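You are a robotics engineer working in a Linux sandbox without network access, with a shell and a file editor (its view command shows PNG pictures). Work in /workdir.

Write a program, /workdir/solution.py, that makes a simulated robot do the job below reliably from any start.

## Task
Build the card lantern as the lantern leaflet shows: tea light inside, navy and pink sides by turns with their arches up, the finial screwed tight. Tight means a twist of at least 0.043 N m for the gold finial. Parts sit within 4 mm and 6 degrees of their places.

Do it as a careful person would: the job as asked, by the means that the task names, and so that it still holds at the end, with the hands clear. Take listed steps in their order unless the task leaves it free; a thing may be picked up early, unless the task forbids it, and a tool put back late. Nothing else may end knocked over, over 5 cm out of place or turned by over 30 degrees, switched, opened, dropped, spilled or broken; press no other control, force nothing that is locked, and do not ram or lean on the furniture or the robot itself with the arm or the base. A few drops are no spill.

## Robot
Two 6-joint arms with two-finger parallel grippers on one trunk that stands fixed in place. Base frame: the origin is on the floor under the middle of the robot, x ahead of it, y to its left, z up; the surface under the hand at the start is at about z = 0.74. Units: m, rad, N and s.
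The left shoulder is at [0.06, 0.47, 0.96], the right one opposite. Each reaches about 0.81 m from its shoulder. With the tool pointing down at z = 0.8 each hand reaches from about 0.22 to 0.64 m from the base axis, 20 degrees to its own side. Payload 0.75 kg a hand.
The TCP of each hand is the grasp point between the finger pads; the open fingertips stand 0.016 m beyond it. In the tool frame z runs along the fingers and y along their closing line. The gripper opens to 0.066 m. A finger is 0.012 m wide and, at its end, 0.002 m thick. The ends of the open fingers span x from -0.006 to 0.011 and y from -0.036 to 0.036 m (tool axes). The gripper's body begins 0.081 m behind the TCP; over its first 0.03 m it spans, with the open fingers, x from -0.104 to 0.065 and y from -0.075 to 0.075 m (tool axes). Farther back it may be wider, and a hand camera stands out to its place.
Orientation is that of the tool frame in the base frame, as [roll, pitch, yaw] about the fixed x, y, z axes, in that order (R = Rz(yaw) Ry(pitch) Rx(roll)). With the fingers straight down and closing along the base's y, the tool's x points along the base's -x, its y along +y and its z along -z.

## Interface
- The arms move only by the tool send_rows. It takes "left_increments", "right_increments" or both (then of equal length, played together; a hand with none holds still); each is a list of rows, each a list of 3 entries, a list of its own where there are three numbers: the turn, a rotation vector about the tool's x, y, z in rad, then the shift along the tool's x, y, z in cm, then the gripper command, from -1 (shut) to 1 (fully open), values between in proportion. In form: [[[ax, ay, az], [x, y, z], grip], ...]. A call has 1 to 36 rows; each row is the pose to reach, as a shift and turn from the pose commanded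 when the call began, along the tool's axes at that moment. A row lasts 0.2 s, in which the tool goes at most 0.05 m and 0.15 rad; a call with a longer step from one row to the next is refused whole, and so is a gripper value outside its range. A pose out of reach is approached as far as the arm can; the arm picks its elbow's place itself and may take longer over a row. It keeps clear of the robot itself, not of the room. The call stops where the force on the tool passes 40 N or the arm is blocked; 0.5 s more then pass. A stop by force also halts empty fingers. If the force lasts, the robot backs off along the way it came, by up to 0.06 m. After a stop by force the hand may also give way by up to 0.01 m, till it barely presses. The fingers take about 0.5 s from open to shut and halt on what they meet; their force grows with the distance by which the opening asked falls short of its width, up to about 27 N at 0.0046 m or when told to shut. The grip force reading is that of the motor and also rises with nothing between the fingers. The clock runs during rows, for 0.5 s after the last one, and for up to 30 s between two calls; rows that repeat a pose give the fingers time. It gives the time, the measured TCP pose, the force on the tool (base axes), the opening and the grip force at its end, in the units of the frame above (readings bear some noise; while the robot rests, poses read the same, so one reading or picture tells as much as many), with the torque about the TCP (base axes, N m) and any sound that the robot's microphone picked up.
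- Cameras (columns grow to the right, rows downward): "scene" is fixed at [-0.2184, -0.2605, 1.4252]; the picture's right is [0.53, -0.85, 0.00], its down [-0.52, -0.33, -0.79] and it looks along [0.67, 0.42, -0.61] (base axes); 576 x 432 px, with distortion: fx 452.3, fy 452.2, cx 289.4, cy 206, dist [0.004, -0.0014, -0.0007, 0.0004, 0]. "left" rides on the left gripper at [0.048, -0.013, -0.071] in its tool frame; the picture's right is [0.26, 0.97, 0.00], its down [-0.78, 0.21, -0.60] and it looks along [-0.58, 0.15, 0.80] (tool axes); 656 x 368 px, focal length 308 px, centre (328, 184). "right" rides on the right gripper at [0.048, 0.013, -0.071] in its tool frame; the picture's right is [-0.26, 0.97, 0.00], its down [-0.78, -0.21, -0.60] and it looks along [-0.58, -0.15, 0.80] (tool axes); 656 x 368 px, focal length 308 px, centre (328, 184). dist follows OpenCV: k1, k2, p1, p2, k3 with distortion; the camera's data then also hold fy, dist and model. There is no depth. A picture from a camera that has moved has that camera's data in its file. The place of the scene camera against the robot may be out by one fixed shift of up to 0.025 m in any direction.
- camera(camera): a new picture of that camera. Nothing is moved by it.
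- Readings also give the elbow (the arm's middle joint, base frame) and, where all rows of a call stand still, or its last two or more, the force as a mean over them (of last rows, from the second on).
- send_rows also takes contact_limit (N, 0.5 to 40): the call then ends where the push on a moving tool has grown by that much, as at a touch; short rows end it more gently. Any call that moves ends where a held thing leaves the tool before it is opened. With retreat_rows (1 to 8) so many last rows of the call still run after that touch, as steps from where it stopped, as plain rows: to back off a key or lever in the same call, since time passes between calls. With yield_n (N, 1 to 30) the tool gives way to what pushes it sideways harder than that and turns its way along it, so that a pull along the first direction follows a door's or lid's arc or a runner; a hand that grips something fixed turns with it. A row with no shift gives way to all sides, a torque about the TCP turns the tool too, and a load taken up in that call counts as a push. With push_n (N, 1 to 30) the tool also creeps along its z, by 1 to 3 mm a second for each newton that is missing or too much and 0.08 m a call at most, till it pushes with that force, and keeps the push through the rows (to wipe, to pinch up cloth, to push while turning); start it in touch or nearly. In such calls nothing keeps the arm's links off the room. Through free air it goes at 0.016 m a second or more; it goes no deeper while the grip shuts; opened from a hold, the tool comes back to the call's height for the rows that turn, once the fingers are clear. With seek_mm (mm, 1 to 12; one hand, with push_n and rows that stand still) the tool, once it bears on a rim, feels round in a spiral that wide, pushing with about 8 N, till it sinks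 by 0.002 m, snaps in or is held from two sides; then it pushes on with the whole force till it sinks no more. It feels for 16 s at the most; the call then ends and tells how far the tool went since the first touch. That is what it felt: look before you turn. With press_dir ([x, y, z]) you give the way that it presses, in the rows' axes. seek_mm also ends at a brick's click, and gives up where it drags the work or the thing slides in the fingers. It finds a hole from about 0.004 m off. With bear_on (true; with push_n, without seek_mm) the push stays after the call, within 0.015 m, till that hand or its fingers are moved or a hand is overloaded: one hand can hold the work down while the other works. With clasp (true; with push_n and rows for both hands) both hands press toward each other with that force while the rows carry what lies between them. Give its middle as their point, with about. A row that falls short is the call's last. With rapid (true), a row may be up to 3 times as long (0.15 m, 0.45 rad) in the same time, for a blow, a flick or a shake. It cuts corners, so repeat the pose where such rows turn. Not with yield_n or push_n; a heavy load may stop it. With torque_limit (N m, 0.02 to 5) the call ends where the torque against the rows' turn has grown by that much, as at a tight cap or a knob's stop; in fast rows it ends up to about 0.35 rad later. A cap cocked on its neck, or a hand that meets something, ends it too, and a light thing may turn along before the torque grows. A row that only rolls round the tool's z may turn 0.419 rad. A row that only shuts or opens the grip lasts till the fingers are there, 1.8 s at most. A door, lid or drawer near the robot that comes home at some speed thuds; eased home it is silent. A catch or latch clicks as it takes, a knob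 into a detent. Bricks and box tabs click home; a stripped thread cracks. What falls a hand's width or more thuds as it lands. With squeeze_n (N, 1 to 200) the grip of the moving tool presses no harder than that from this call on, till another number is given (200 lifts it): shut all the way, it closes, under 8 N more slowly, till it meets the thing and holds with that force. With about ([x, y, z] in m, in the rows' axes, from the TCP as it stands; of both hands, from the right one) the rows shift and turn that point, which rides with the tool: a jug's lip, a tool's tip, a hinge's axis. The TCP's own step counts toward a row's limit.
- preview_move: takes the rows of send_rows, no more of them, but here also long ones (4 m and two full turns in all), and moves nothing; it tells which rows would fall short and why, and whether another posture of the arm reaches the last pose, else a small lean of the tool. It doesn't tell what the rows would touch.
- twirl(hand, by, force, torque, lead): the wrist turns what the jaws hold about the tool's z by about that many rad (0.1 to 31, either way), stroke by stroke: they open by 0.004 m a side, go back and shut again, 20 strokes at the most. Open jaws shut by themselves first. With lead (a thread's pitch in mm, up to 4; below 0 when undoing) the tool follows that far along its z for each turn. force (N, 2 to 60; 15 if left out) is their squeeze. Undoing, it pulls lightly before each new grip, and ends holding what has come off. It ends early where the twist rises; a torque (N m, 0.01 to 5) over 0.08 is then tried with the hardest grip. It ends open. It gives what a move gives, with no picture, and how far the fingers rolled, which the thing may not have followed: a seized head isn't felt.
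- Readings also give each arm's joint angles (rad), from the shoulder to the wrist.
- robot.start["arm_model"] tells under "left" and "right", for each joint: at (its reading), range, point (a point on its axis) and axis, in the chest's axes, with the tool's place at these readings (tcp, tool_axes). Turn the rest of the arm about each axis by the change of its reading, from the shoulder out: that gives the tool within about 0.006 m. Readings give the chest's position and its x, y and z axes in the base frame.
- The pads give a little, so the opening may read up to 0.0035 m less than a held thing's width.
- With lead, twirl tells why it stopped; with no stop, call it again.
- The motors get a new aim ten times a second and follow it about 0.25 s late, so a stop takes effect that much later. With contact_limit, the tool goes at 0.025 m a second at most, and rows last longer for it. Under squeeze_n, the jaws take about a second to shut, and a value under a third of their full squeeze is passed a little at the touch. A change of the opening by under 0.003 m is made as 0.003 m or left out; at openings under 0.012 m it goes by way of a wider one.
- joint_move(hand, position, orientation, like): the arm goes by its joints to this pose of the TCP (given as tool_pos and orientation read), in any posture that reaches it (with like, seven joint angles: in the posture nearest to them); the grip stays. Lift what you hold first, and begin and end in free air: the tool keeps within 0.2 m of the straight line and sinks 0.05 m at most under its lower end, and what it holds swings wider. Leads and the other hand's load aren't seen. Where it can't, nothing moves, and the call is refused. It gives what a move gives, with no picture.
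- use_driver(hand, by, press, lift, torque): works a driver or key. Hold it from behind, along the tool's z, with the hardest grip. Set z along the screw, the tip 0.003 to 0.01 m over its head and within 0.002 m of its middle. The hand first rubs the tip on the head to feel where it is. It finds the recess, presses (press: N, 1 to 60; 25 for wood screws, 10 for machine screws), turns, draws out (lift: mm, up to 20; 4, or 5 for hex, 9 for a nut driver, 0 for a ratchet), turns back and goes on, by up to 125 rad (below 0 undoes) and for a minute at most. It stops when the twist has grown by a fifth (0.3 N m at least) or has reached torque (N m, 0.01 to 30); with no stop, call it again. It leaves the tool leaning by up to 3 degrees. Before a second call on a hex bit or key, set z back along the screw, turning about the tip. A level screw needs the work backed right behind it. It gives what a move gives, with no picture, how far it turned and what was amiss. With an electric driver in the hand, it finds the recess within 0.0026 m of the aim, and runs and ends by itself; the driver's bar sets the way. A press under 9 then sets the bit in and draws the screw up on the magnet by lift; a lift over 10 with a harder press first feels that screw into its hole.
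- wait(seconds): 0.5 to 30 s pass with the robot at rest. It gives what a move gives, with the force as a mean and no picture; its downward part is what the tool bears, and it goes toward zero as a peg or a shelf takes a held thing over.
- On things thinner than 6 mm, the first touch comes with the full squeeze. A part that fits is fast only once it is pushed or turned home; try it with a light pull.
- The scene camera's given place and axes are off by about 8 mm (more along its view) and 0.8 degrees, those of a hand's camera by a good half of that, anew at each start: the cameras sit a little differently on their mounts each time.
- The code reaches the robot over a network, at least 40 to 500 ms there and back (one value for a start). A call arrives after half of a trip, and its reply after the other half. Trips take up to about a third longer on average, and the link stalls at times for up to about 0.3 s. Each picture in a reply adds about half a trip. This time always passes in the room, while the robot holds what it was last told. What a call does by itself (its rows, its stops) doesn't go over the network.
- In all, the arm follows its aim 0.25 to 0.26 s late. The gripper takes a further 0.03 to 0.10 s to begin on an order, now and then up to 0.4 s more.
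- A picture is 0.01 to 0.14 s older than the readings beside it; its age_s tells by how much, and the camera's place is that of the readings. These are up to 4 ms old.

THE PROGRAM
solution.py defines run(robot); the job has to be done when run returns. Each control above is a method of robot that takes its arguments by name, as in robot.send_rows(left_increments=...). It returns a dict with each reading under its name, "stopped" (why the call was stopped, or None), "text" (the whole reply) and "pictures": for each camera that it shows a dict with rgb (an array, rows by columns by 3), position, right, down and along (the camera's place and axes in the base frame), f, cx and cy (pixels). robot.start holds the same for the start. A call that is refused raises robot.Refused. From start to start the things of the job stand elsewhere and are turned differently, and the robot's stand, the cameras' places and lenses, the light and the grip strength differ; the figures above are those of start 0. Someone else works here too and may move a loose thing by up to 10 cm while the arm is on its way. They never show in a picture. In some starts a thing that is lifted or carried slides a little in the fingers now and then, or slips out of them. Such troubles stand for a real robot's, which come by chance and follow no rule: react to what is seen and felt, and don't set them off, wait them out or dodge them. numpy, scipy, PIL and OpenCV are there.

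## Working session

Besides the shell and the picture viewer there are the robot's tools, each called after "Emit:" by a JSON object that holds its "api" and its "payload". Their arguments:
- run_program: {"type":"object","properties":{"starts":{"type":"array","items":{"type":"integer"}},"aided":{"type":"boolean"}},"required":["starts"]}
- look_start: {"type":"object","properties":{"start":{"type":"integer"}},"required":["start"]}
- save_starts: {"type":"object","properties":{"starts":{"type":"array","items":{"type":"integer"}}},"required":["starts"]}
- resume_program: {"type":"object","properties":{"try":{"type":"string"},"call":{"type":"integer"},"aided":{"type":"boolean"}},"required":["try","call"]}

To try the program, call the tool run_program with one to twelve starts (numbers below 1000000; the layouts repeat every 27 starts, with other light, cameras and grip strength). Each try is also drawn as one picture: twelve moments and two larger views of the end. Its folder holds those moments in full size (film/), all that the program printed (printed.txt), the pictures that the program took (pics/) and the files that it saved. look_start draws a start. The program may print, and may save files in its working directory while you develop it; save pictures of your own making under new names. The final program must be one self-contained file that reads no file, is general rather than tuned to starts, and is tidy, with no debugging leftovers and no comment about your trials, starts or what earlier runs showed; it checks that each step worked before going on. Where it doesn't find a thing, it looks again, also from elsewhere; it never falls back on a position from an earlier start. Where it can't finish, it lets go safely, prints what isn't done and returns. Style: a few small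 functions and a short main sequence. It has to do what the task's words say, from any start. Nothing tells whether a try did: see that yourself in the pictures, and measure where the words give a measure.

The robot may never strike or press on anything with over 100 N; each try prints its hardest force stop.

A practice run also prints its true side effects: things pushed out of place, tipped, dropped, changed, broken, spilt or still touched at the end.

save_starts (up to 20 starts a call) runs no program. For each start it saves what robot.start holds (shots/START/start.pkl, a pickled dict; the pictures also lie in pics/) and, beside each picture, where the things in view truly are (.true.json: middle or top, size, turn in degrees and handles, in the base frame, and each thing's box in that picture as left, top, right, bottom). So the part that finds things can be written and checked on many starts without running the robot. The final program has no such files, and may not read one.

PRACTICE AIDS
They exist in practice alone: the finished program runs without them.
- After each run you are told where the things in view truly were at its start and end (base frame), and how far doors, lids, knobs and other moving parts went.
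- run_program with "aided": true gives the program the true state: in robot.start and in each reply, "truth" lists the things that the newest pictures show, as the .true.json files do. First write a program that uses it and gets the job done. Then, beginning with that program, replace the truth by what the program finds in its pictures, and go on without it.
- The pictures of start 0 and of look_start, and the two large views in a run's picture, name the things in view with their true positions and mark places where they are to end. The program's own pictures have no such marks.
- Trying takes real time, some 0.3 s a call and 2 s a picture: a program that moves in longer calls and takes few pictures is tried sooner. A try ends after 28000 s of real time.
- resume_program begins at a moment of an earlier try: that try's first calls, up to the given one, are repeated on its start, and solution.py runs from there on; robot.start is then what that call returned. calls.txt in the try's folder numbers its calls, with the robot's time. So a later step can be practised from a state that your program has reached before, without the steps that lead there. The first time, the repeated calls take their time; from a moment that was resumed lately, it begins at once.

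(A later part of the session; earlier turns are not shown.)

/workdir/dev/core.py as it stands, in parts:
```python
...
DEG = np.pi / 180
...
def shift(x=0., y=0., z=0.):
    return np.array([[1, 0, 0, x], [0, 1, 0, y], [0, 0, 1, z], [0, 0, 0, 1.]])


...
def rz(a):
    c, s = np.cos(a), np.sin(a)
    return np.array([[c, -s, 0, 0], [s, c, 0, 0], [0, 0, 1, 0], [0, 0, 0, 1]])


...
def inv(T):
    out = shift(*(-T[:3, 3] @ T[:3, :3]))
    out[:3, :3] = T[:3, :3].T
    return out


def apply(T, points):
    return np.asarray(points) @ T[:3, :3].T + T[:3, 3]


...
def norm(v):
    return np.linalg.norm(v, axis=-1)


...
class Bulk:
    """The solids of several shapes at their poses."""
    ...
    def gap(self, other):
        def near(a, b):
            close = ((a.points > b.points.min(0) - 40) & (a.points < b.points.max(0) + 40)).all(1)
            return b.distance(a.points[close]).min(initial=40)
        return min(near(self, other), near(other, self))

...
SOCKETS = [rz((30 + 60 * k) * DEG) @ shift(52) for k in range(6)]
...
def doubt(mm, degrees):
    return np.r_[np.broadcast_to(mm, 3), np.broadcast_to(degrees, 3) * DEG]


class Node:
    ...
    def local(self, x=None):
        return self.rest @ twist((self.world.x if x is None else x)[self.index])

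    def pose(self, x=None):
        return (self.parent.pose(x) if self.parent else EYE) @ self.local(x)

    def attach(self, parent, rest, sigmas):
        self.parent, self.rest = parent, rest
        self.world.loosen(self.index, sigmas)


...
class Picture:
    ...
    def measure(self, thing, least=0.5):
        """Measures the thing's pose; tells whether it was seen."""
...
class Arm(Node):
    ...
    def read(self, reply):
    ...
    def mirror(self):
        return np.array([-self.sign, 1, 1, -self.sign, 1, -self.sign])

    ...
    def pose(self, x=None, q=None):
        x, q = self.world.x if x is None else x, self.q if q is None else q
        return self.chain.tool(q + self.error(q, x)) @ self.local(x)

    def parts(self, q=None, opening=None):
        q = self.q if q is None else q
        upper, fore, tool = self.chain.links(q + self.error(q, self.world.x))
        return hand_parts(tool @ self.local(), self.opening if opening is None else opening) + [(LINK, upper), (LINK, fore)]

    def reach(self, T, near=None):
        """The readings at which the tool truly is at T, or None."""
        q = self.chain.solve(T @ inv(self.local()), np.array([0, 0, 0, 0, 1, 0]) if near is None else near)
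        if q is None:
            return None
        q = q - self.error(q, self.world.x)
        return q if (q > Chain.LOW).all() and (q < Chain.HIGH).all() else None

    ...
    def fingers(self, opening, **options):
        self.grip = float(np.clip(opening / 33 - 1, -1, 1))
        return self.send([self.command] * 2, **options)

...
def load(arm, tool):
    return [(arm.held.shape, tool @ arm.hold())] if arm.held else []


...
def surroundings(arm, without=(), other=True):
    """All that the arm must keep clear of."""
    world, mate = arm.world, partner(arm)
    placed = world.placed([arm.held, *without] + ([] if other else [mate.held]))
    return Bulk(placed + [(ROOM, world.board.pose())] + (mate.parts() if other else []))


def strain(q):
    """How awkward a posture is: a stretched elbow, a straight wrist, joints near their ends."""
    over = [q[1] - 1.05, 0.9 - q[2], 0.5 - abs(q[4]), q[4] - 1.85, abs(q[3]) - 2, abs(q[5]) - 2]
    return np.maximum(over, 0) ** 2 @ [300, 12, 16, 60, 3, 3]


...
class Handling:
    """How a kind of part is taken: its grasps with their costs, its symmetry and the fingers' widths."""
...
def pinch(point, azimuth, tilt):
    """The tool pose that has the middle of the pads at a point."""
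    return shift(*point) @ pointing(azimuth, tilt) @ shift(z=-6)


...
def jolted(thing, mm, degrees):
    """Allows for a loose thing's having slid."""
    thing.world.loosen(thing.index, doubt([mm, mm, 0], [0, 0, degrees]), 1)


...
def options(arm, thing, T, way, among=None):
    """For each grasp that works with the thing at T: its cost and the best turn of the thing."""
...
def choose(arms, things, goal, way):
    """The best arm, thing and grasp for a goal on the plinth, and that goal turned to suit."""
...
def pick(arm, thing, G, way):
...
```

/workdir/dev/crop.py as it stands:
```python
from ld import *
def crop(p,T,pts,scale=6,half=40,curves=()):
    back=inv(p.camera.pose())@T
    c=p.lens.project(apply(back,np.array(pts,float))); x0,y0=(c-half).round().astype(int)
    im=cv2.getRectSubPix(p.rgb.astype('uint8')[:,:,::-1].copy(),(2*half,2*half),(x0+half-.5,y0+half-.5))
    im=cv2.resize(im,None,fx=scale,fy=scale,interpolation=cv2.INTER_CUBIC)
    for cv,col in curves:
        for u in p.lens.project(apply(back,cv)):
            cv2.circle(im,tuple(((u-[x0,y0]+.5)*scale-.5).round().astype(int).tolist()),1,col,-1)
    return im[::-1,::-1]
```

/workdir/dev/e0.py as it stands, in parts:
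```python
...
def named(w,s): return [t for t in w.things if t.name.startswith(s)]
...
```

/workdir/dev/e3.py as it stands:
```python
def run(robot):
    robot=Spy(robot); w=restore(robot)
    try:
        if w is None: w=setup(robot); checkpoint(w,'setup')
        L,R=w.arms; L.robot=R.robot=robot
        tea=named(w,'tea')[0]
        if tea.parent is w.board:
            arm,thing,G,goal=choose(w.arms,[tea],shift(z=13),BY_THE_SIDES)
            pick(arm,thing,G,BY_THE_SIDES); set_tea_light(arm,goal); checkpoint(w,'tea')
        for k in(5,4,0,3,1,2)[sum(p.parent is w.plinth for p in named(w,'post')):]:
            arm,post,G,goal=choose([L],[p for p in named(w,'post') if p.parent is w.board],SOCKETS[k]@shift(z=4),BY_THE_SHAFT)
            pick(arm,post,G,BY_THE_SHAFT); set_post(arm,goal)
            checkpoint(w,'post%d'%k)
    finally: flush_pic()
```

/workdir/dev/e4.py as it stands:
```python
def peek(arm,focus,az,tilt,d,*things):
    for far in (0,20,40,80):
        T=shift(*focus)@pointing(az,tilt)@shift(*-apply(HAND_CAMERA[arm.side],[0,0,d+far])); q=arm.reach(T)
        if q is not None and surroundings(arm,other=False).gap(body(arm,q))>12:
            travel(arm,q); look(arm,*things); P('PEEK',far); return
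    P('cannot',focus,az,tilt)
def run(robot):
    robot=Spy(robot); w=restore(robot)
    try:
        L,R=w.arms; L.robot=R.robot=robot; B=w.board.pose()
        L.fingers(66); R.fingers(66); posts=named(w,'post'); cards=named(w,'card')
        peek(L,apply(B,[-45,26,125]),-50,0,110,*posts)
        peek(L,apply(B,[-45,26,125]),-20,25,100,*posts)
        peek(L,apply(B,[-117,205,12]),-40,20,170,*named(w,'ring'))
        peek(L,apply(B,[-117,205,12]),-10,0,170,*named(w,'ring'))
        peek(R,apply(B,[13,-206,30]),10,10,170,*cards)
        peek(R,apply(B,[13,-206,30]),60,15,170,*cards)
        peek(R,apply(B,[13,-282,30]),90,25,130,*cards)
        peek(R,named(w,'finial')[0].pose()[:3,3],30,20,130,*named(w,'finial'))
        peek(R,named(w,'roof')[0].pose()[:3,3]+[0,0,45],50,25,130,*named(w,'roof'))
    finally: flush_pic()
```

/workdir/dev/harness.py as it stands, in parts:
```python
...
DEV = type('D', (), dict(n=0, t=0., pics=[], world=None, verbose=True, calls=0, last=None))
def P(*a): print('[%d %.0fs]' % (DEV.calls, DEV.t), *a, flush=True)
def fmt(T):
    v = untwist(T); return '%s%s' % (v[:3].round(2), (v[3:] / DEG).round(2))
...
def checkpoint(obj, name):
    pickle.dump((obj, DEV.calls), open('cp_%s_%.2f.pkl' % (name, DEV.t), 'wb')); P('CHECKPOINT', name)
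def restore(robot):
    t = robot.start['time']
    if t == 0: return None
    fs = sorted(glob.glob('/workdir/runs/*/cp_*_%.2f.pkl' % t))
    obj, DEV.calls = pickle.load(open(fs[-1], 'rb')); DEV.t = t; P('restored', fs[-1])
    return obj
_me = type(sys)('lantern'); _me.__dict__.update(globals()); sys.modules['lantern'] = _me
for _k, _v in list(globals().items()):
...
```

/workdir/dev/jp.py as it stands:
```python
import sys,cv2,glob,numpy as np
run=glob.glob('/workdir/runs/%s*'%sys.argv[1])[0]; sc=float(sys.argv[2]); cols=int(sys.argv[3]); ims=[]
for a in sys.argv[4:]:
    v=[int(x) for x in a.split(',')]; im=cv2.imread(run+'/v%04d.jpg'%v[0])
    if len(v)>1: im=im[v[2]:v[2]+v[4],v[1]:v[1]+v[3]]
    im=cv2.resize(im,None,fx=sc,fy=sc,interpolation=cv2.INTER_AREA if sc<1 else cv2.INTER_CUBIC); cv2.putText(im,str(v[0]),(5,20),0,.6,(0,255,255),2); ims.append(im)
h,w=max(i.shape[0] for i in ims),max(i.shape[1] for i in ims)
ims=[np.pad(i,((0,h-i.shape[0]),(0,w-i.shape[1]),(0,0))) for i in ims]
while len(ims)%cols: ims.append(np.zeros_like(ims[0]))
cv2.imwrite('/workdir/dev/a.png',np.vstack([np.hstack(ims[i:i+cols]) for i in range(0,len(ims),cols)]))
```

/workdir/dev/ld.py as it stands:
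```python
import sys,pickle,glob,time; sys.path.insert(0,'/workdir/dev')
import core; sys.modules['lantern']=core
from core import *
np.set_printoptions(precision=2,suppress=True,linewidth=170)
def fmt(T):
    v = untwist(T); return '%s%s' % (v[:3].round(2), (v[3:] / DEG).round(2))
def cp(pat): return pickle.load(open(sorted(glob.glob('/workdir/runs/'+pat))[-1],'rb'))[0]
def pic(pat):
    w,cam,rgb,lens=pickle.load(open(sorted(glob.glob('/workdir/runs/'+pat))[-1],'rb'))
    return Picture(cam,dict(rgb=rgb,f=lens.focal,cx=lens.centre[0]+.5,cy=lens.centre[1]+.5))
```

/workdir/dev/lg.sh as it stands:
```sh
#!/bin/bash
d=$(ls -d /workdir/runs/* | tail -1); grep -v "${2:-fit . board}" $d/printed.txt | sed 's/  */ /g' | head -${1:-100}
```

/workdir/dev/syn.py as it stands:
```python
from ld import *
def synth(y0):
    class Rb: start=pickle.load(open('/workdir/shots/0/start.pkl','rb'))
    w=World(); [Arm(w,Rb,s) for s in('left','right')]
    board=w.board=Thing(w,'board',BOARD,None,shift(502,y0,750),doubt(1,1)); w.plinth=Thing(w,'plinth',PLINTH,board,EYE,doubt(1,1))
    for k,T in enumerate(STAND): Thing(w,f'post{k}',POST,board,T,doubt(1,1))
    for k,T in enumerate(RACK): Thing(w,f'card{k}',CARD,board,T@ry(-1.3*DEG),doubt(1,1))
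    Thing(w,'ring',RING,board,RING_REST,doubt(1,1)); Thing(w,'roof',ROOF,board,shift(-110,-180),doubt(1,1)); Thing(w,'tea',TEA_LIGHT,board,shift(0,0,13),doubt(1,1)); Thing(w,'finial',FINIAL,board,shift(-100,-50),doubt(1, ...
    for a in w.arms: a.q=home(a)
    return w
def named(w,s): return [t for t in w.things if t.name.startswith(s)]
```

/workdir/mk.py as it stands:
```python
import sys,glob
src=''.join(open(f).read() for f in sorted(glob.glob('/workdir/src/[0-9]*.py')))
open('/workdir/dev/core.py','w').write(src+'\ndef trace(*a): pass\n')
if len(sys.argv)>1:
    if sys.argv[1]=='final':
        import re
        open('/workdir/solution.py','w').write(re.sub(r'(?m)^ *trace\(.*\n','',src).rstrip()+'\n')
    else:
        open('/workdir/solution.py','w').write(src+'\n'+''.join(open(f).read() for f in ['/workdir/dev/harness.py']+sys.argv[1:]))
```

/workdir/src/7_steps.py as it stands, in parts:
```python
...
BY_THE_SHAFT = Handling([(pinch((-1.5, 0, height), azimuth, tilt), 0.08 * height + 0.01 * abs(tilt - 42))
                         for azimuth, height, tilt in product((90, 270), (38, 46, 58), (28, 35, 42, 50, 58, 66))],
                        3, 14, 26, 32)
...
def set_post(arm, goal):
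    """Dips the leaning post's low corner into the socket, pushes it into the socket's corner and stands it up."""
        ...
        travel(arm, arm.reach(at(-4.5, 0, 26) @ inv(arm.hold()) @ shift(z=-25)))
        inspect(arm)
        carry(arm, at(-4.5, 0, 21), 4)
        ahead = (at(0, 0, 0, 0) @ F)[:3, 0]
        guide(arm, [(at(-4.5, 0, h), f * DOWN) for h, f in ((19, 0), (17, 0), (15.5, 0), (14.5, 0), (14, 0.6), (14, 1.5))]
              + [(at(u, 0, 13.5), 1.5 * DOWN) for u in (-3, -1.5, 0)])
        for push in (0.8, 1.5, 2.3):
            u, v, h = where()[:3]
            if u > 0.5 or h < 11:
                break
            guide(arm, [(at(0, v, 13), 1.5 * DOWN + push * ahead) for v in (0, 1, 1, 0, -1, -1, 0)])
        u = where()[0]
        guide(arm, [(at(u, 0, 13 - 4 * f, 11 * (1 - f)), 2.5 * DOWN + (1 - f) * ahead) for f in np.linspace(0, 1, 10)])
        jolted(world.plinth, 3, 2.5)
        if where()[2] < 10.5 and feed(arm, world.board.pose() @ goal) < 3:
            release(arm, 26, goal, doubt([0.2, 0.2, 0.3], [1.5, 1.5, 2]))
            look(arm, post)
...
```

```bash
cd /workdir; python - <<'E'
s=open('dev/harness.py').read()
a=s.index("    fs = sorted(glob.glob('/workdir/runs/*/cp_"); b=s.index("_me = type(sys)")
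s=s[:a]+'''    def dist(f):
        if abs(float(f[:-4].split('_')[-1]) - t) > 1.5: return 9
        w = pickle.load(open(f, 'rb'))[0]
        return round(sum(np.abs(a.q - np.array(robot.start[a.side + '_joint angles'])[[0, 1, 3, 4, 5, 6]] * a.mirror()).max() for a in w.arms), 3) + abs(float(f[:-4].split('_')[-1]) - t) / 100
    f = min(sorted(glob.glob('/workdir/runs/*/cp_*.pkl'), reverse=True), key=dist)
    w, DEV.calls = pickle.load(open(f, 'rb')); DEV.t = t; P('restored', f, dist(f))
    for a in w.arms: a.robot = robot; a.read(robot.start)
    if t > 100: jolted(w.plinth, 1.5, 1)
    return w
'''+s[b:]
open('dev/harness.py','w').write(s)
s=open('dev/e4.py').read()
s=s.replace("        L.fingers(66);","""        for k in(5,4,0,3,1,2)[sum(p.parent is w.plinth for p in named(w,'post')):]:
            arm,post,G,goal=choose([L],[p for p in named(w,'post') if p.parent is w.board],SOCKETS[k]@shift(z=4),BY_THE_SHAFT)
            pick(arm,post,G,BY_THE_SHAFT); set_post(arm,goal)
            checkpoint(w,'post%d'%k)
        L.fingers(66);""")
open('dev/e4.py','w').write(s)
E
sed -i 's/if u > 0.5 or h < 11:/if u > 1.8 or h < 11:/' src/7_steps.py
python mk.py dev/e0.py dev/e4.py
```

```text
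(no output)
```

Emit:
{"api": "resume_program", "payload": {"try": "024_start0", "call": 124}}

```text
start 0: the program ran to its end; ended at 402 s after 38 calls; force stops 0; side effects: none; picture: runs/026_start0/film.png
truly, at the start (base frame, m): grooved post middle [0.518, 0.171, 0.81], turned -60.0 degrees; grooved post middle [0.518, 0.223, 0.81], turned -60.0 degrees; grooved post middle [0.518, 0.275, 0.81], turned -60.0 degrees; grooved post middle [0.576, 0.171, 0.81], turned -60.0 degrees; grooved post middle [0.576, 0.223, 0.81], turned -60.0 degrees; grooved post middle [0.576, 0.275, 0.81], turned -60.0 degrees; navy star side middle [0.514, -0.12, 0.8], turned -90.0 degrees; pink flower side middle [0.514, -0.196, 0.8], turned -90.0 degrees; navy star side middle [0.514, -0.272, 0.8], turned -90.0 degrees; pink flower side middle [0.58, -0.12, 0.8], turned -90.0 degrees; navy star side middle [0.58, -0.196, 0.8], turned -90.0 degrees; pink flower side middle [0.58, -0.272, 0.8], turned -90.0 degrees; battery tea light middle [0.365, 0.052, 0.768], turned -90.0 degrees; crown ring middle [0.385, 0.215, 0.762], turned -90.0 degrees; lantern roof middle [0.347, -0.183, 0.78], turned 177.0 degrees; gold finial middle [0.394, -0.042, 0.761], turned 132.0 degrees
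truly, at the end (base frame, m): grooved post middle [0.549, -0.013, 0.814], turned -151.0 degrees; grooved post middle [0.459, -0.012, 0.814], turned -151.0 degrees; grooved post middle [0.503, -0.038, 0.814], turned -90.0 degrees; grooved post middle [0.505, 0.066, 0.814], turned -149.0 degrees; grooved post middle [0.457, 0.039, 0.814], turned 30.0 degrees; grooved post middle [0.549, 0.04, 0.814], turned -91.0 degrees; navy star side middle [0.514, -0.12, 0.8], turned -90.0 degrees; pink flower side middle [0.514, -0.196, 0.8], turned -90.0 degrees; navy star side middle [0.514, -0.272, 0.8], turned -90.0 degrees; pink flower side middle [0.58, -0.12, 0.8], turned -90.0 degrees; navy star side middle [0.58, -0.196, 0.8], turned -90.0 degrees; pink flower side middle [0.58, -0.272, 0.8], turned -90.0 degrees; battery tea light middle [0.503, 0.013, 0.781], turned -130.0 degrees; crown ring middle [0.385, 0.215, 0.762], turned -90.0 degrees; lantern roof middle [0.347, -0.183, 0.78], turned 177.0 degrees; gold finial middle [0.394, -0.042, 0.761], turned 132.0 degrees
44][-0.01 -0.06 -0.02]
[150 368s]   fit l plinth 0.91 m1 [-0.11  0.08  0.12][-0.03 -0.05  0.03]
[150 368s]   fit l ring 0.95 m1 [ 0.69 -0.33 -0.  ][0.   0.08 0.  ]
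[150 368s] PEEK 0
[152 371s]   fit l board 0.96 m0 [ 0.23  0.17 -0.25][0.   0.02 0.02]
[152 371s]   fit l ring 0.96 m2 [-0.36  0.29 -0.01][-0.05 -0.02  0.  ]
[152 371s] PEEK 0
[154 376s]   fit r plinth 0.62 m4 [-1.49  0.87  1.41][ 0.16 -0.    0.14]
[154 376s]   fit r card0 0.53 m1 [ 0.22 -0.24 -0.18][0.19 0.51 0.07]
[154 376s]   fit r card1 0.72 m8 [ 1.31  0.23 -0.64][-0.    0.67 -1.85]
[154 376s]   fit r card2 0.58 m5 [ 1.27 -0.74  0.11][ 0.01  0.27 -0.95]
[154 376s]   fit r card3 0.56 m3 [ 0.54 -1.03  0.14][ 0.01 -0.13  0.71]
[154 376s]   fit r card4 0.71 m1 [-0.01 -0.82  0.01][ 0.04  0.28 -0.02]
[154 376s]   fit r card5 0.42 m6 [ 0.66 -1.8   0.18][ 0.01  0.45 -0.77]
[154 376s] PEEK 0
[156 379s]   fit r board 0.86 m2 [ 1.52 -0.4   0.16][ 0.04 -0.06 -0.23]
[156 379s]   fit r plinth 0.86 m2 [ 0.77 -0.2   0.08][0.   0.01 0.04]
[156 379s]   fit r card0 0.83 m12 [ 0.12  0.89 -0.13][-0.04 -1.14  0.15]
[156 379s]   fit r card1 0.85 m17 [ 0.11  0.4  -0.25][ 0.01 -0.59  1.99]
[156 379s]   fit r card2 0.57 m3 [-0.34 -0.06  0.13][-0.09 -0.95  0.24]
[156 379s]   fit r card3 0.60 m0 [-0.05  0.01 -0.02][-0.1  -0.03 -0.02]
[156 379s]   fit r card4 0.69 m0 [-0.08 -0.02 -0.06][-0.04 -0.08  0.39]
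[156 379s]   fit r card5 0.74 m0 [ 0.17 -0.15  0.01][0.02 0.26 0.25]
[156 379s] PEEK 40
[158 386s]   fit r board 0.61 m3 [-1.12  0.04  1.41][ 0.24 -0.03  0.16]
[158 386s]   fit r plinth 0.91 m5 [-0.76 -1.07  0.13][ 0.05  0.13 -0.05]
[158 386s]   fit r card0 0.86 m2 [ 0.34 -0.33  0.07][-0.01 -0.05  0.04]
[158 386s]   fit r card1 0.72 m2 [-0.12 -0.47  0.14][ 0.   -0.08  0.04]
[158 386s]   fit r card2 0.63 m4 [-0.16 -0.07 -0.04][-0.02  0.32  0.42]
[158 386s]   fit r card3 0.88 m6 [-0.35  0.14  0.05][ 0.02 -0.13 -0.97]
[158 386s]   fit r card4 0.82 m2 [0.2  0.33 0.09][ 0.06 -0.26 -0.4 ]
[158 386s]   fit r card5 0.63 m0 [0.08 0.1  0.03][-0.03 -0.28  0.09]
[158 386s] PEEK 0
[160 394s]   fit r board 0.74 m4 [ 0.7  -1.63 -0.88][-0.14  0.07 -0.25]
[160 394s]   fit r plinth 0.94 m4 [0.63 0.43 0.14][-0.14 -0.23 -0.01]
[160 394s]   fit r finial 0.60 m0 [-0.56  0.6  -0.05][ 0.   -0.01 -0.01]
[160 394s] PEEK 20
[162 402s]   fit r board 0.82 m1 [-0.56  0.34 -0.36][0.02 0.07 0.08]
[162 402s]   fit r plinth 0.95 m2 [0.3  0.03 0.13][-0.03  0.04  0.03]
[162 402s]   fit r roof 0.72 m2 [0.58 0.02 0.38][ 0.01 -0.03 -0.24]
[162 402s] PEEK 0
```

```bash
cd /workdir; dev/lg.sh 48 xxx | tail -30; ls runs/026_start0/*.jpg runs/026_start0/cp*; python dev/jp.py 026 0.6 2 146 148 150 156 158 160 162
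```

```text
[142 346s] CHECKPOINT post2
[146 357s] fit l board 0.94 m0 [-0.15 0.12 -0.2 ][0. 0.05 0.03]
[146 357s] fit l plinth 0.90 m1 [-0.18 0.08 0.06][-0. -0.04 -0.05]
[146 357s] fit l post0 0.87 m1 [-0.12 -0. -0.05][-0.14 0.31 0.03]
[146 357s] fit l post1 0.82 m1 [-0.02 0. -0.01][-0.05 -0.04 -0.44]
[146 357s] fit l post2 0.86 m4 [0.02 0.07 0.06][0.02 0.13 1.11]
[146 357s] fit l post3 0.91 m1 [-0.04 -0.02 -0.12][-0.34 0.42 -0.12]
[146 357s] fit l post4 0.88 m0 [ 0.01 -0.04 0.08][-0.11 -0.05 0.1 ]
[146 357s] fit l post5 0.85 m3 [ 0.19 -0.1 -0.03][ 0.03 0.09 -0.37]
[146 357s] PEEK 0
[148 362s] fit l board 0.93 m1 [0.52 0.04 0.27][ 0.02 -0.04 -0.01]
[148 362s] fit l plinth 0.91 m1 [ 0.07 -0.1 0.22][-0.02 0. 0.06]
[148 362s] fit l post0 0.77 m1 [0.02 0.01 0.05][-0.01 -0.04 0.07]
[148 362s] fit l post1 0.93 m2 [-0.08 0.04 0.04][ 0. 0.04 -0.46]
[148 362s] fit l post2 0.89 m0 [-0. 0.01 0.03][-0.01 0. -0.01]
[148 362s] fit l post3 0.90 m0 [ 0.01 0. -0.02][-0.04 0.01 0.09]
[148 362s] fit l post4 0.92 m0 [ 0.01 0.02 -0.01][0.01 0.01 0.02]
[148 362s] fit l post5 0.88 m0 [ 0.02 -0.02 -0.03][ 0. -0. 0.07]
[148 362s] PEEK 20
[150 368s] fit l board 0.81 m0 [-0.03 -0.24 0.44][-0.01 -0.06 -0.02]
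[150 368s] fit l plinth 0.91 m1 [-0.11 0.08 0.12][-0.03 -0.05 0.03]
[150 368s] fit l ring 0.95 m1 [ 0.69 -0.33 -0. ][0. 0.08 0. ]
[150 368s] PEEK 0
[152 371s] fit l board 0.96 m0 [ 0.23 0.17 -0.25][0. 0.02 0.02]
[152 371s] fit l ring 0.96 m2 [-0.36 0.29 -0.01][-0.05 -0.02 0. ]
[152 371s] PEEK 0
[154 376s] fit r plinth 0.62 m4 [-1.49 0.87 1.41][ 0.16 -0. 0.14]
[154 376s] fit r card0 0.53 m1 [ 0.22 -0.24 -0.18][0.19 0.51 0.07]
[154 376s] fit r card1 0.72 m8 [ 1.31 0.23 -0.64][-0. 0.67 -1.85]
[154 376s] fit r card2 0.58 m5 [ 1.27 -0.74 0.11][ 0.01 0.27 -0.95]
runs/026_start0/cp_post2_346.20.pkl
runs/026_start0/v0127.jpg
runs/026_start0/v0133.jpg
runs/026_start0/v0142.jpg
runs/026_start0/v0146.jpg
runs/026_start0/v0148.jpg
runs/026_start0/v0150.jpg
runs/026_start0/v0152.jpg
runs/026_start0/v0154.jpg
runs/026_start0/v0156.jpg
runs/026_start0/v0158.jpg
runs/026_start0/v0160.jpg
runs/026_start0/v0162.jpg
```

View /workdir/dev/a.png

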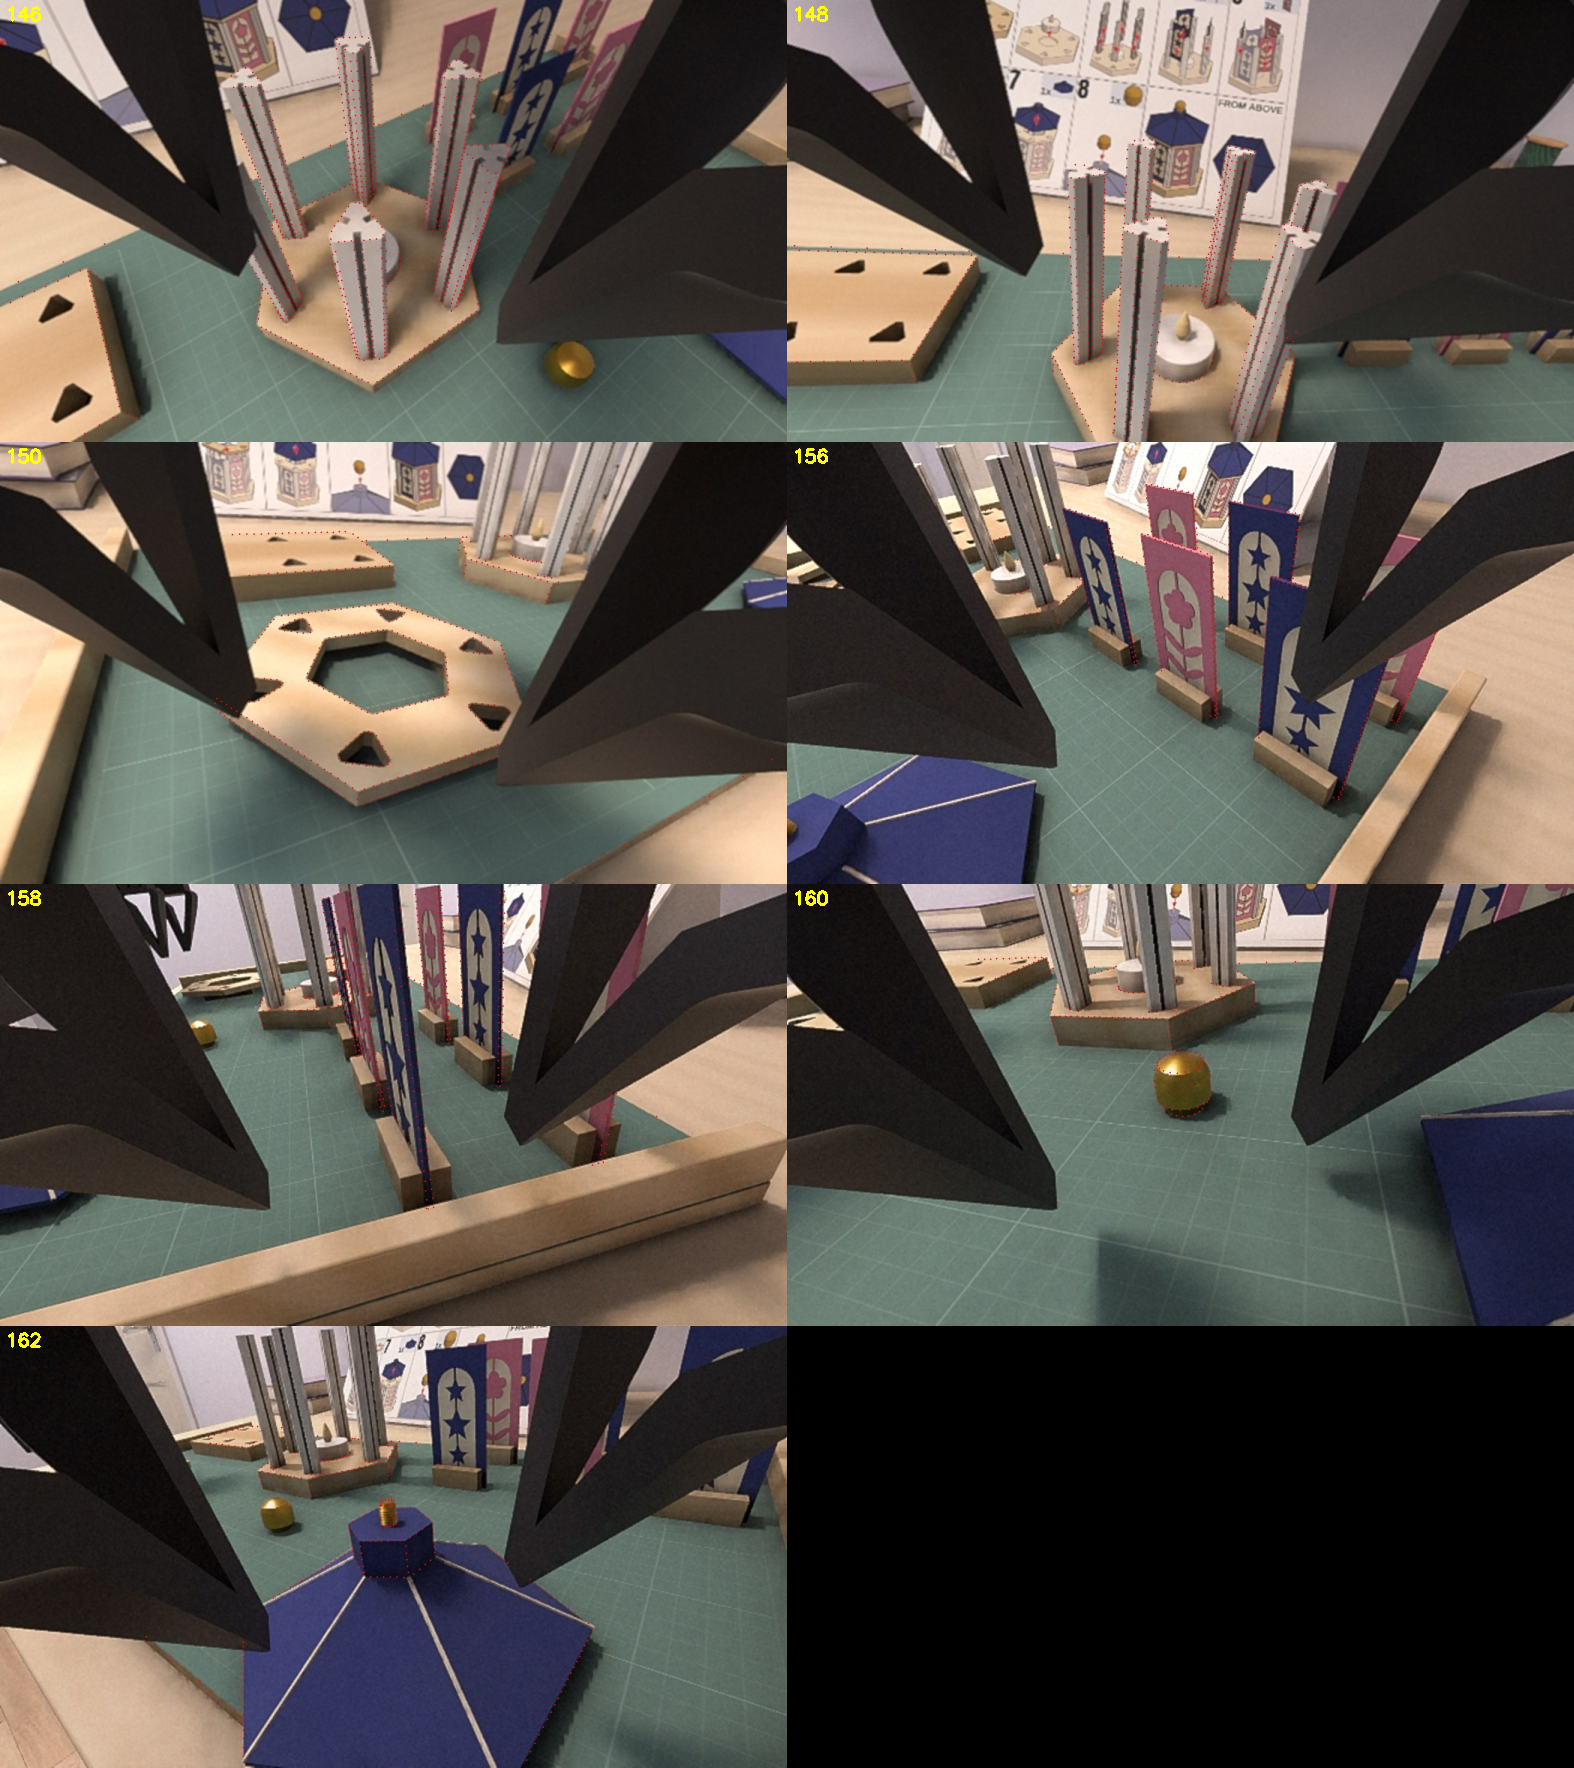

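```bash
cd /workdir; cat > dev/t5.py <<'E'
from crop import *
ims=[]
def outline(w,d):
    pts=[]
    for k in range(3):
        c=np.array([[5.5,-6.64],[5.5,-w],[5.5-d,-w],[5.5-d,w],[5.5,w],[5.5,6.64]])
        pts.append(apply(rz(120*DEG*k),np.c_[c,np.full(6,121)]))
    return np.vstack(pts)
for n in (146,148):
    p=pic('026*/v%04d.pkl'%n); w=p.world; p.measure(w.board); p.measure(w.plinth)
    posts=[t for t in w.things if t.name.startswith('post')]
    for t in posts: p.measure(t)
    posts.sort(key=lambda t: norm(apply(t.pose(),[0,0,121])-p.camera.pose()[:3,3]))
    ims.append(np.hstack([crop(p,t.pose(),[0,0,119],8,30,[(outline(1.2,3),(0,0,255))]) for t in posts[:3]]))
    for t in posts: print(t.name,fmt(inv(t.rest)@t.local()))
cv2.imwrite('a.png',np.vstack(ims))
E
cd dev; python t5.py
```

```text
post4 [ 0.15 -0.03 -0.05][-0.02  0.    1.02]
post1 [-0.05  0.05 -0.03][-0.04  0.02  1.07]
post3 [-0.14  0.05 -0.13][-0.01 -0.03  1.55]
post2 [-0.07 -0.07 -0.14][0.   0.04 0.75]
post5 [ 0.17 -0.08 -0.07][ 0.02  0.12 -0.41]
post0 [-0.12  0.01 -0.14][-0.04  0.02 -0.03]
post4 [ 0.15 -0.01 -0.06][-0.    0.    1.03]
post1 [-0.11  0.08 -0.01][-0.04  0.06  0.58]
post3 [-0.14  0.05 -0.14][-0.04 -0.01  1.63]
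post2 [-0.09 -0.07 -0.13][-0.01  0.04  0.75]
post5 [ 0.18 -0.09 -0.08][ 0.02  0.12 -0.35]
post0 [-0.1   0.01 -0.14][-0.04 -0.01  0.03]
```

View /workdir/dev/a.png

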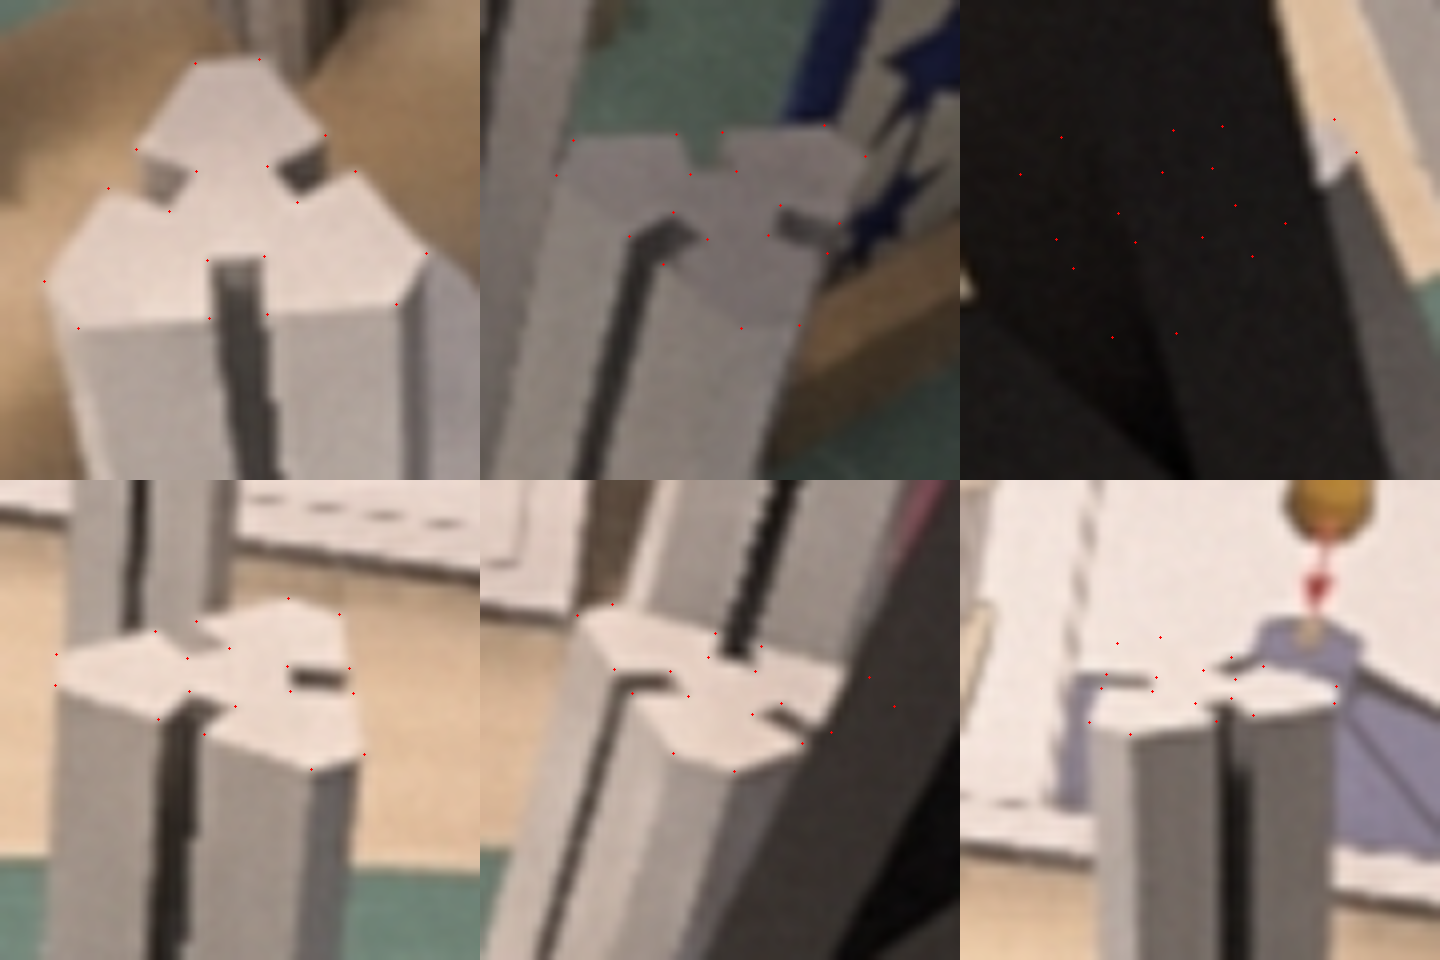

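```bash
cd /workdir
cat > dev/t4.py <<'E'
from syn import *
SIDES=[rz(60*k*DEG)@shift(45.03,0,18) for k in range(6)]
tilts=(10,20,30,40,50,60,70)
grasps=[(pinch((0,6,92),90,t),0) for t in tilts]
way=Handling(grasps,2,2,16,0)
for y0 in(-90,-40,10,60,110):
    w=synth(y0); cards=named(w,'card'); print('y0',y0)
    for p,S in zip(named(w,'post'),SOCKETS): p.attach(w.plinth,S@shift(z=4),doubt(1,1))
    for k in range(6):
        out=''
        for a in w.arms:
          room=surroundings(a,[cards[0]],False)
          for turn in way.turns:
            T=w.plinth.pose()@SIDES[k]@turn; cs=[]
            for t,(G,_) in zip(tilts,grasps):
                qs=[a.reach(T@shift(z=h)@G) for h in(14,60,115)]
                if all(q is not None for q in qs):
                    c=max(strain(q) for q in qs); gap=room.gap(Bulk(a.parts(qs[0],16)))
                    if c<3: cs.append('%d:%.1f%s'%(t,c,'' if gap>3 else '!'))
            if cs: out+=' | %s az%d '%(a.side[0],np.arctan2(T[1,1],T[0,1])/DEG)+' '.join(cs)
        print(' side',k,out)
    way.lift=25
    for k in(2,5,1,4,0,3):
        p=cards[k]; print(' card',k,*[a.side[0]+' '+' '.join('%d:%.1f'%(tilts[g],c) for g,(c,_) in options(a,p,p.pose(),way).items() if c<3) for a in w.arms]); w.things.remove(p)
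E
cd dev; python t4.py
```

```text
y0 -90
 side 0  | r az90 30:1.3 40:0.1 50:0.0! 60:0.0! 70:0.0!
 side 1  | l az-30 50:0.1! 60:0.2! 70:0.1!
 side 2  | r az29 20:0.0 30:0.0 40:0.1 50:0.8! 60:0.5! 70:0.1!
 side 3  | l az-90 50:0.6! 60:0.0! 70:0.0! | r az89 10:0.0 20:0.0 30:0.0 40:0.0 50:0.0! 60:0.0! 70:0.3!
 side 4  | l az-30 60:0.9! 70:0.0! | r az-30 10:0.0 20:0.0 30:0.0 40:0.0 50:0.0! 60:0.0! 70:0.1! | r az149 10:1.0
 side 5  | r az30 10:0.6 20:0.0 30:0.0 40:0.5 50:2.4! 60:2.1! 70:0.5!
 card 2 l  r 10:0.0 20:0.0 30:0.0 40:0.0 50:0.1 60:0.3 70:0.5
 card 5 l  r 10:0.0 20:0.0 30:0.0 40:0.0 50:0.0 60:0.1 70:0.1
 card 1 l  r 10:0.0 20:0.0 30:0.0 40:0.0 50:0.1 60:0.3 70:0.5
 card 4 l  r 10:0.0 20:0.0 30:0.0 40:0.0 50:0.0 60:0.0 70:0.1
 card 0 l  r 10:0.0 20:0.0 30:0.0 40:0.0 50:0.0 60:0.2 70:0.4
 card 3 l  r 10:0.0 20:0.0 30:0.0 40:0.0 50:0.0 60:0.0 70:0.1
y0 -40
 side 0  | l az-90 70:2.6! | r az90 40:2.0 50:0.2! 60:0.0! 70:0.0!
 side 1  | l az-30 30:2.3 40:0.0 50:0.3! 60:0.6! 70:0.3!
 side 2  | r az29 30:0.0 40:0.0 50:0.3! 60:0.3! 70:0.1!
 side 3  | l az-90 40:0.1 50:0.0! 60:0.0! 70:0.0! | r az89 20:0.1 30:0.0 40:0.0 50:0.0! 60:0.0! 70:0.2!
 side 4  | l az-30 40:2.6 50:0.0! 60:0.0! 70:0.0! | r az-30 20:1.4 30:0.4 40:0.1 50:0.0! 60:0.0! 70:0.0!
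 side 5  | r az30 20:0.3 30:0.0 40:0.1 50:1.4! 60:1.2! 70:0.5!
 card 2 l  r 10:0.0 20:0.0 30:0.0 40:0.0 50:0.1 60:0.3 70:0.5
 card 5 l  r 10:0.0 20:0.0 30:0.0 40:0.0 50:0.0 60:0.0 70:0.1
 card 1 l  r 10:0.0 20:0.0 30:0.0 40:0.0 50:0.0 60:0.2 70:0.4
 card 4 l  r 10:0.0 20:0.0 30:0.0 40:0.0 50:0.0 60:0.0 70:0.1
 card 0 l  r 10:0.0 20:0.0 30:0.0 40:0.0 50:0.0 60:0.1 70:0.3
 card 3 l  r 10:0.8 20:0.0 30:0.0 40:0.0 50:0.0 60:0.0 70:0.1
y0 10
 side 0  | l az-90 50:1.2! 60:0.1! 70:0.0! | r az90 60:0.6! 70:0.0!
 side 1  | l az-30 20:2.5 30:0.0 40:0.0 50:0.9! 60:1.0! 70:0.4!
 side 2  | l az29 40:2.2 50:1.0! 60:0.5! 70:0.5! | r az29 40:0.1 50:0.0! 60:0.1! 70:0.0!
 side 3  | l az-90 20:1.7 30:0.0 40:0.0 50:0.0! 60:0.0! 70:0.1! | r az89 30:0.4 40:0.0 50:0.0! 60:0.0! 70:0.1!
 side 4  | l az-30 30:1.1 40:0.0 50:0.1! 60:0.2! 70:0.0!
 side 5  | r az30 30:0.2 40:0.0 50:0.6! 60:0.8! 70:0.4!
 card 2 l  r 10:0.0 20:0.0 30:0.0 40:0.0 50:0.0 60:0.2 70:0.5
 card 5 l  r 10:0.0 20:0.0 30:0.0 40:0.0 50:0.0 60:0.0 70:0.1
 card 1 l  r 10:0.0 20:0.0 30:0.0 40:0.0 50:0.0 60:0.1 70:0.4
 card 4 l  r 10:0.2 20:0.0 30:0.0 40:0.0 50:0.0 60:0.0 70:0.1
 card 0 l  r 10:0.0 20:0.0 30:0.0 40:0.0 50:0.0 60:0.0 70:0.3
 card 3 l  r 20:1.6 30:0.2 40:0.0 50:0.0 60:0.0 70:0.0
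y0 60
 side 0  | l az-90 40:0.7 50:0.0! 60:0.0! 70:0.0!
 side 1  | l az-30 20:0.0 30:0.0 40:0.2 50:1.8! 60:1.6! 70:0.5!
 side 2  | l az29 10:1.0 20:0.2 30:0.0 40:0.0 50:0.0! 60:0.0! 70:0.0! | r az29 50:0.7! 60:0.0! 70:0.0!
 side 3  | l az-90 10:0.8 20:0.0 30:0.0 40:0.0 50:0.0! 60:0.0! 70:0.2! | r az89 40:0.9 50:0.0! 60:0.0! 70:0.0!
 side 4  | l az-30 20:0.8 30:0.0 40:0.0 50:0.5! 60:0.4! 70:0.1!
 side 5  | r az30 40:0.3 50:0.1! 60:0.4! 70:0.3!
 card 2 l  r 10:0.0 20:0.0 30:0.0 40:0.0 50:0.0 60:0.2 70:0.4
 card 5 l  r 10:0.0 20:0.0 30:0.0 40:0.0 50:0.0 60:0.0 70:0.1
 card 1 l  r 10:0.0 20:0.0 30:0.0 40:0.0 50:0.0 60:0.1 70:0.3
 card 4 l  r 20:0.4 30:0.0 40:0.0 50:0.0 60:0.0 70:0.0
 card 0 l  r 10:0.9 20:0.0 30:0.0 40:0.0 50:0.0 60:0.0 70:0.2
 card 3 l  r 40:0.5 50:0.0 60:0.0 70:0.2
y0 110
 side 0  | l az-90 30:0.4 40:0.0 50:0.0! 60:0.0! 70:0.0!
 side 1  | l az-30 10:0.1 20:0.0 30:0.0 40:0.7 50:2.7! 60:2.5! 70:0.4!
 side 2  | l az-150 10:0.3 20:1.2 | l az29 10:0.0 20:0.0 30:0.0 40:0.0 50:0.0! 60:0.0! 70:0.1! | r az29 70:2.9!
 side 3  | l az-90 10:0.0 20:0.0 30:0.0 40:0.0 50:0.0! 60:0.0! 70:0.3! | l az89 10:2.0 | r az89 50:2.9! 60:0.2! 70:0.0!
 side 4  | l az-30 10:0.9 20:0.0 30:0.0 40:0.2 50:1.0! 60:0.7! 70:0.1!
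 side 5  | l az30 50:1.8! 60:0.8! 70:0.9! | r az30 50:0.8! 60:0.1! 70:0.1!
 card 2 l  r 10:0.0 20:0.0 30:0.0 40:0.0 50:0.0 60:0.1 70:0.3
 card 5 l  r 10:0.7 20:0.0 30:0.0 40:0.0 50:0.0 60:0.0 70:0.1
 card 1 l  r 10:0.1 20:0.0 30:0.0 40:0.0 50:0.0 60:0.0 70:0.2
 card 4 l  r 30:0.8 40:0.1 50:0.0 60:0.0 70:0.0
 card 0 l  r 20:2.3 30:0.1 40:0.0 50:0.0 60:0.0 70:0.1
 card 3 l  r 
```

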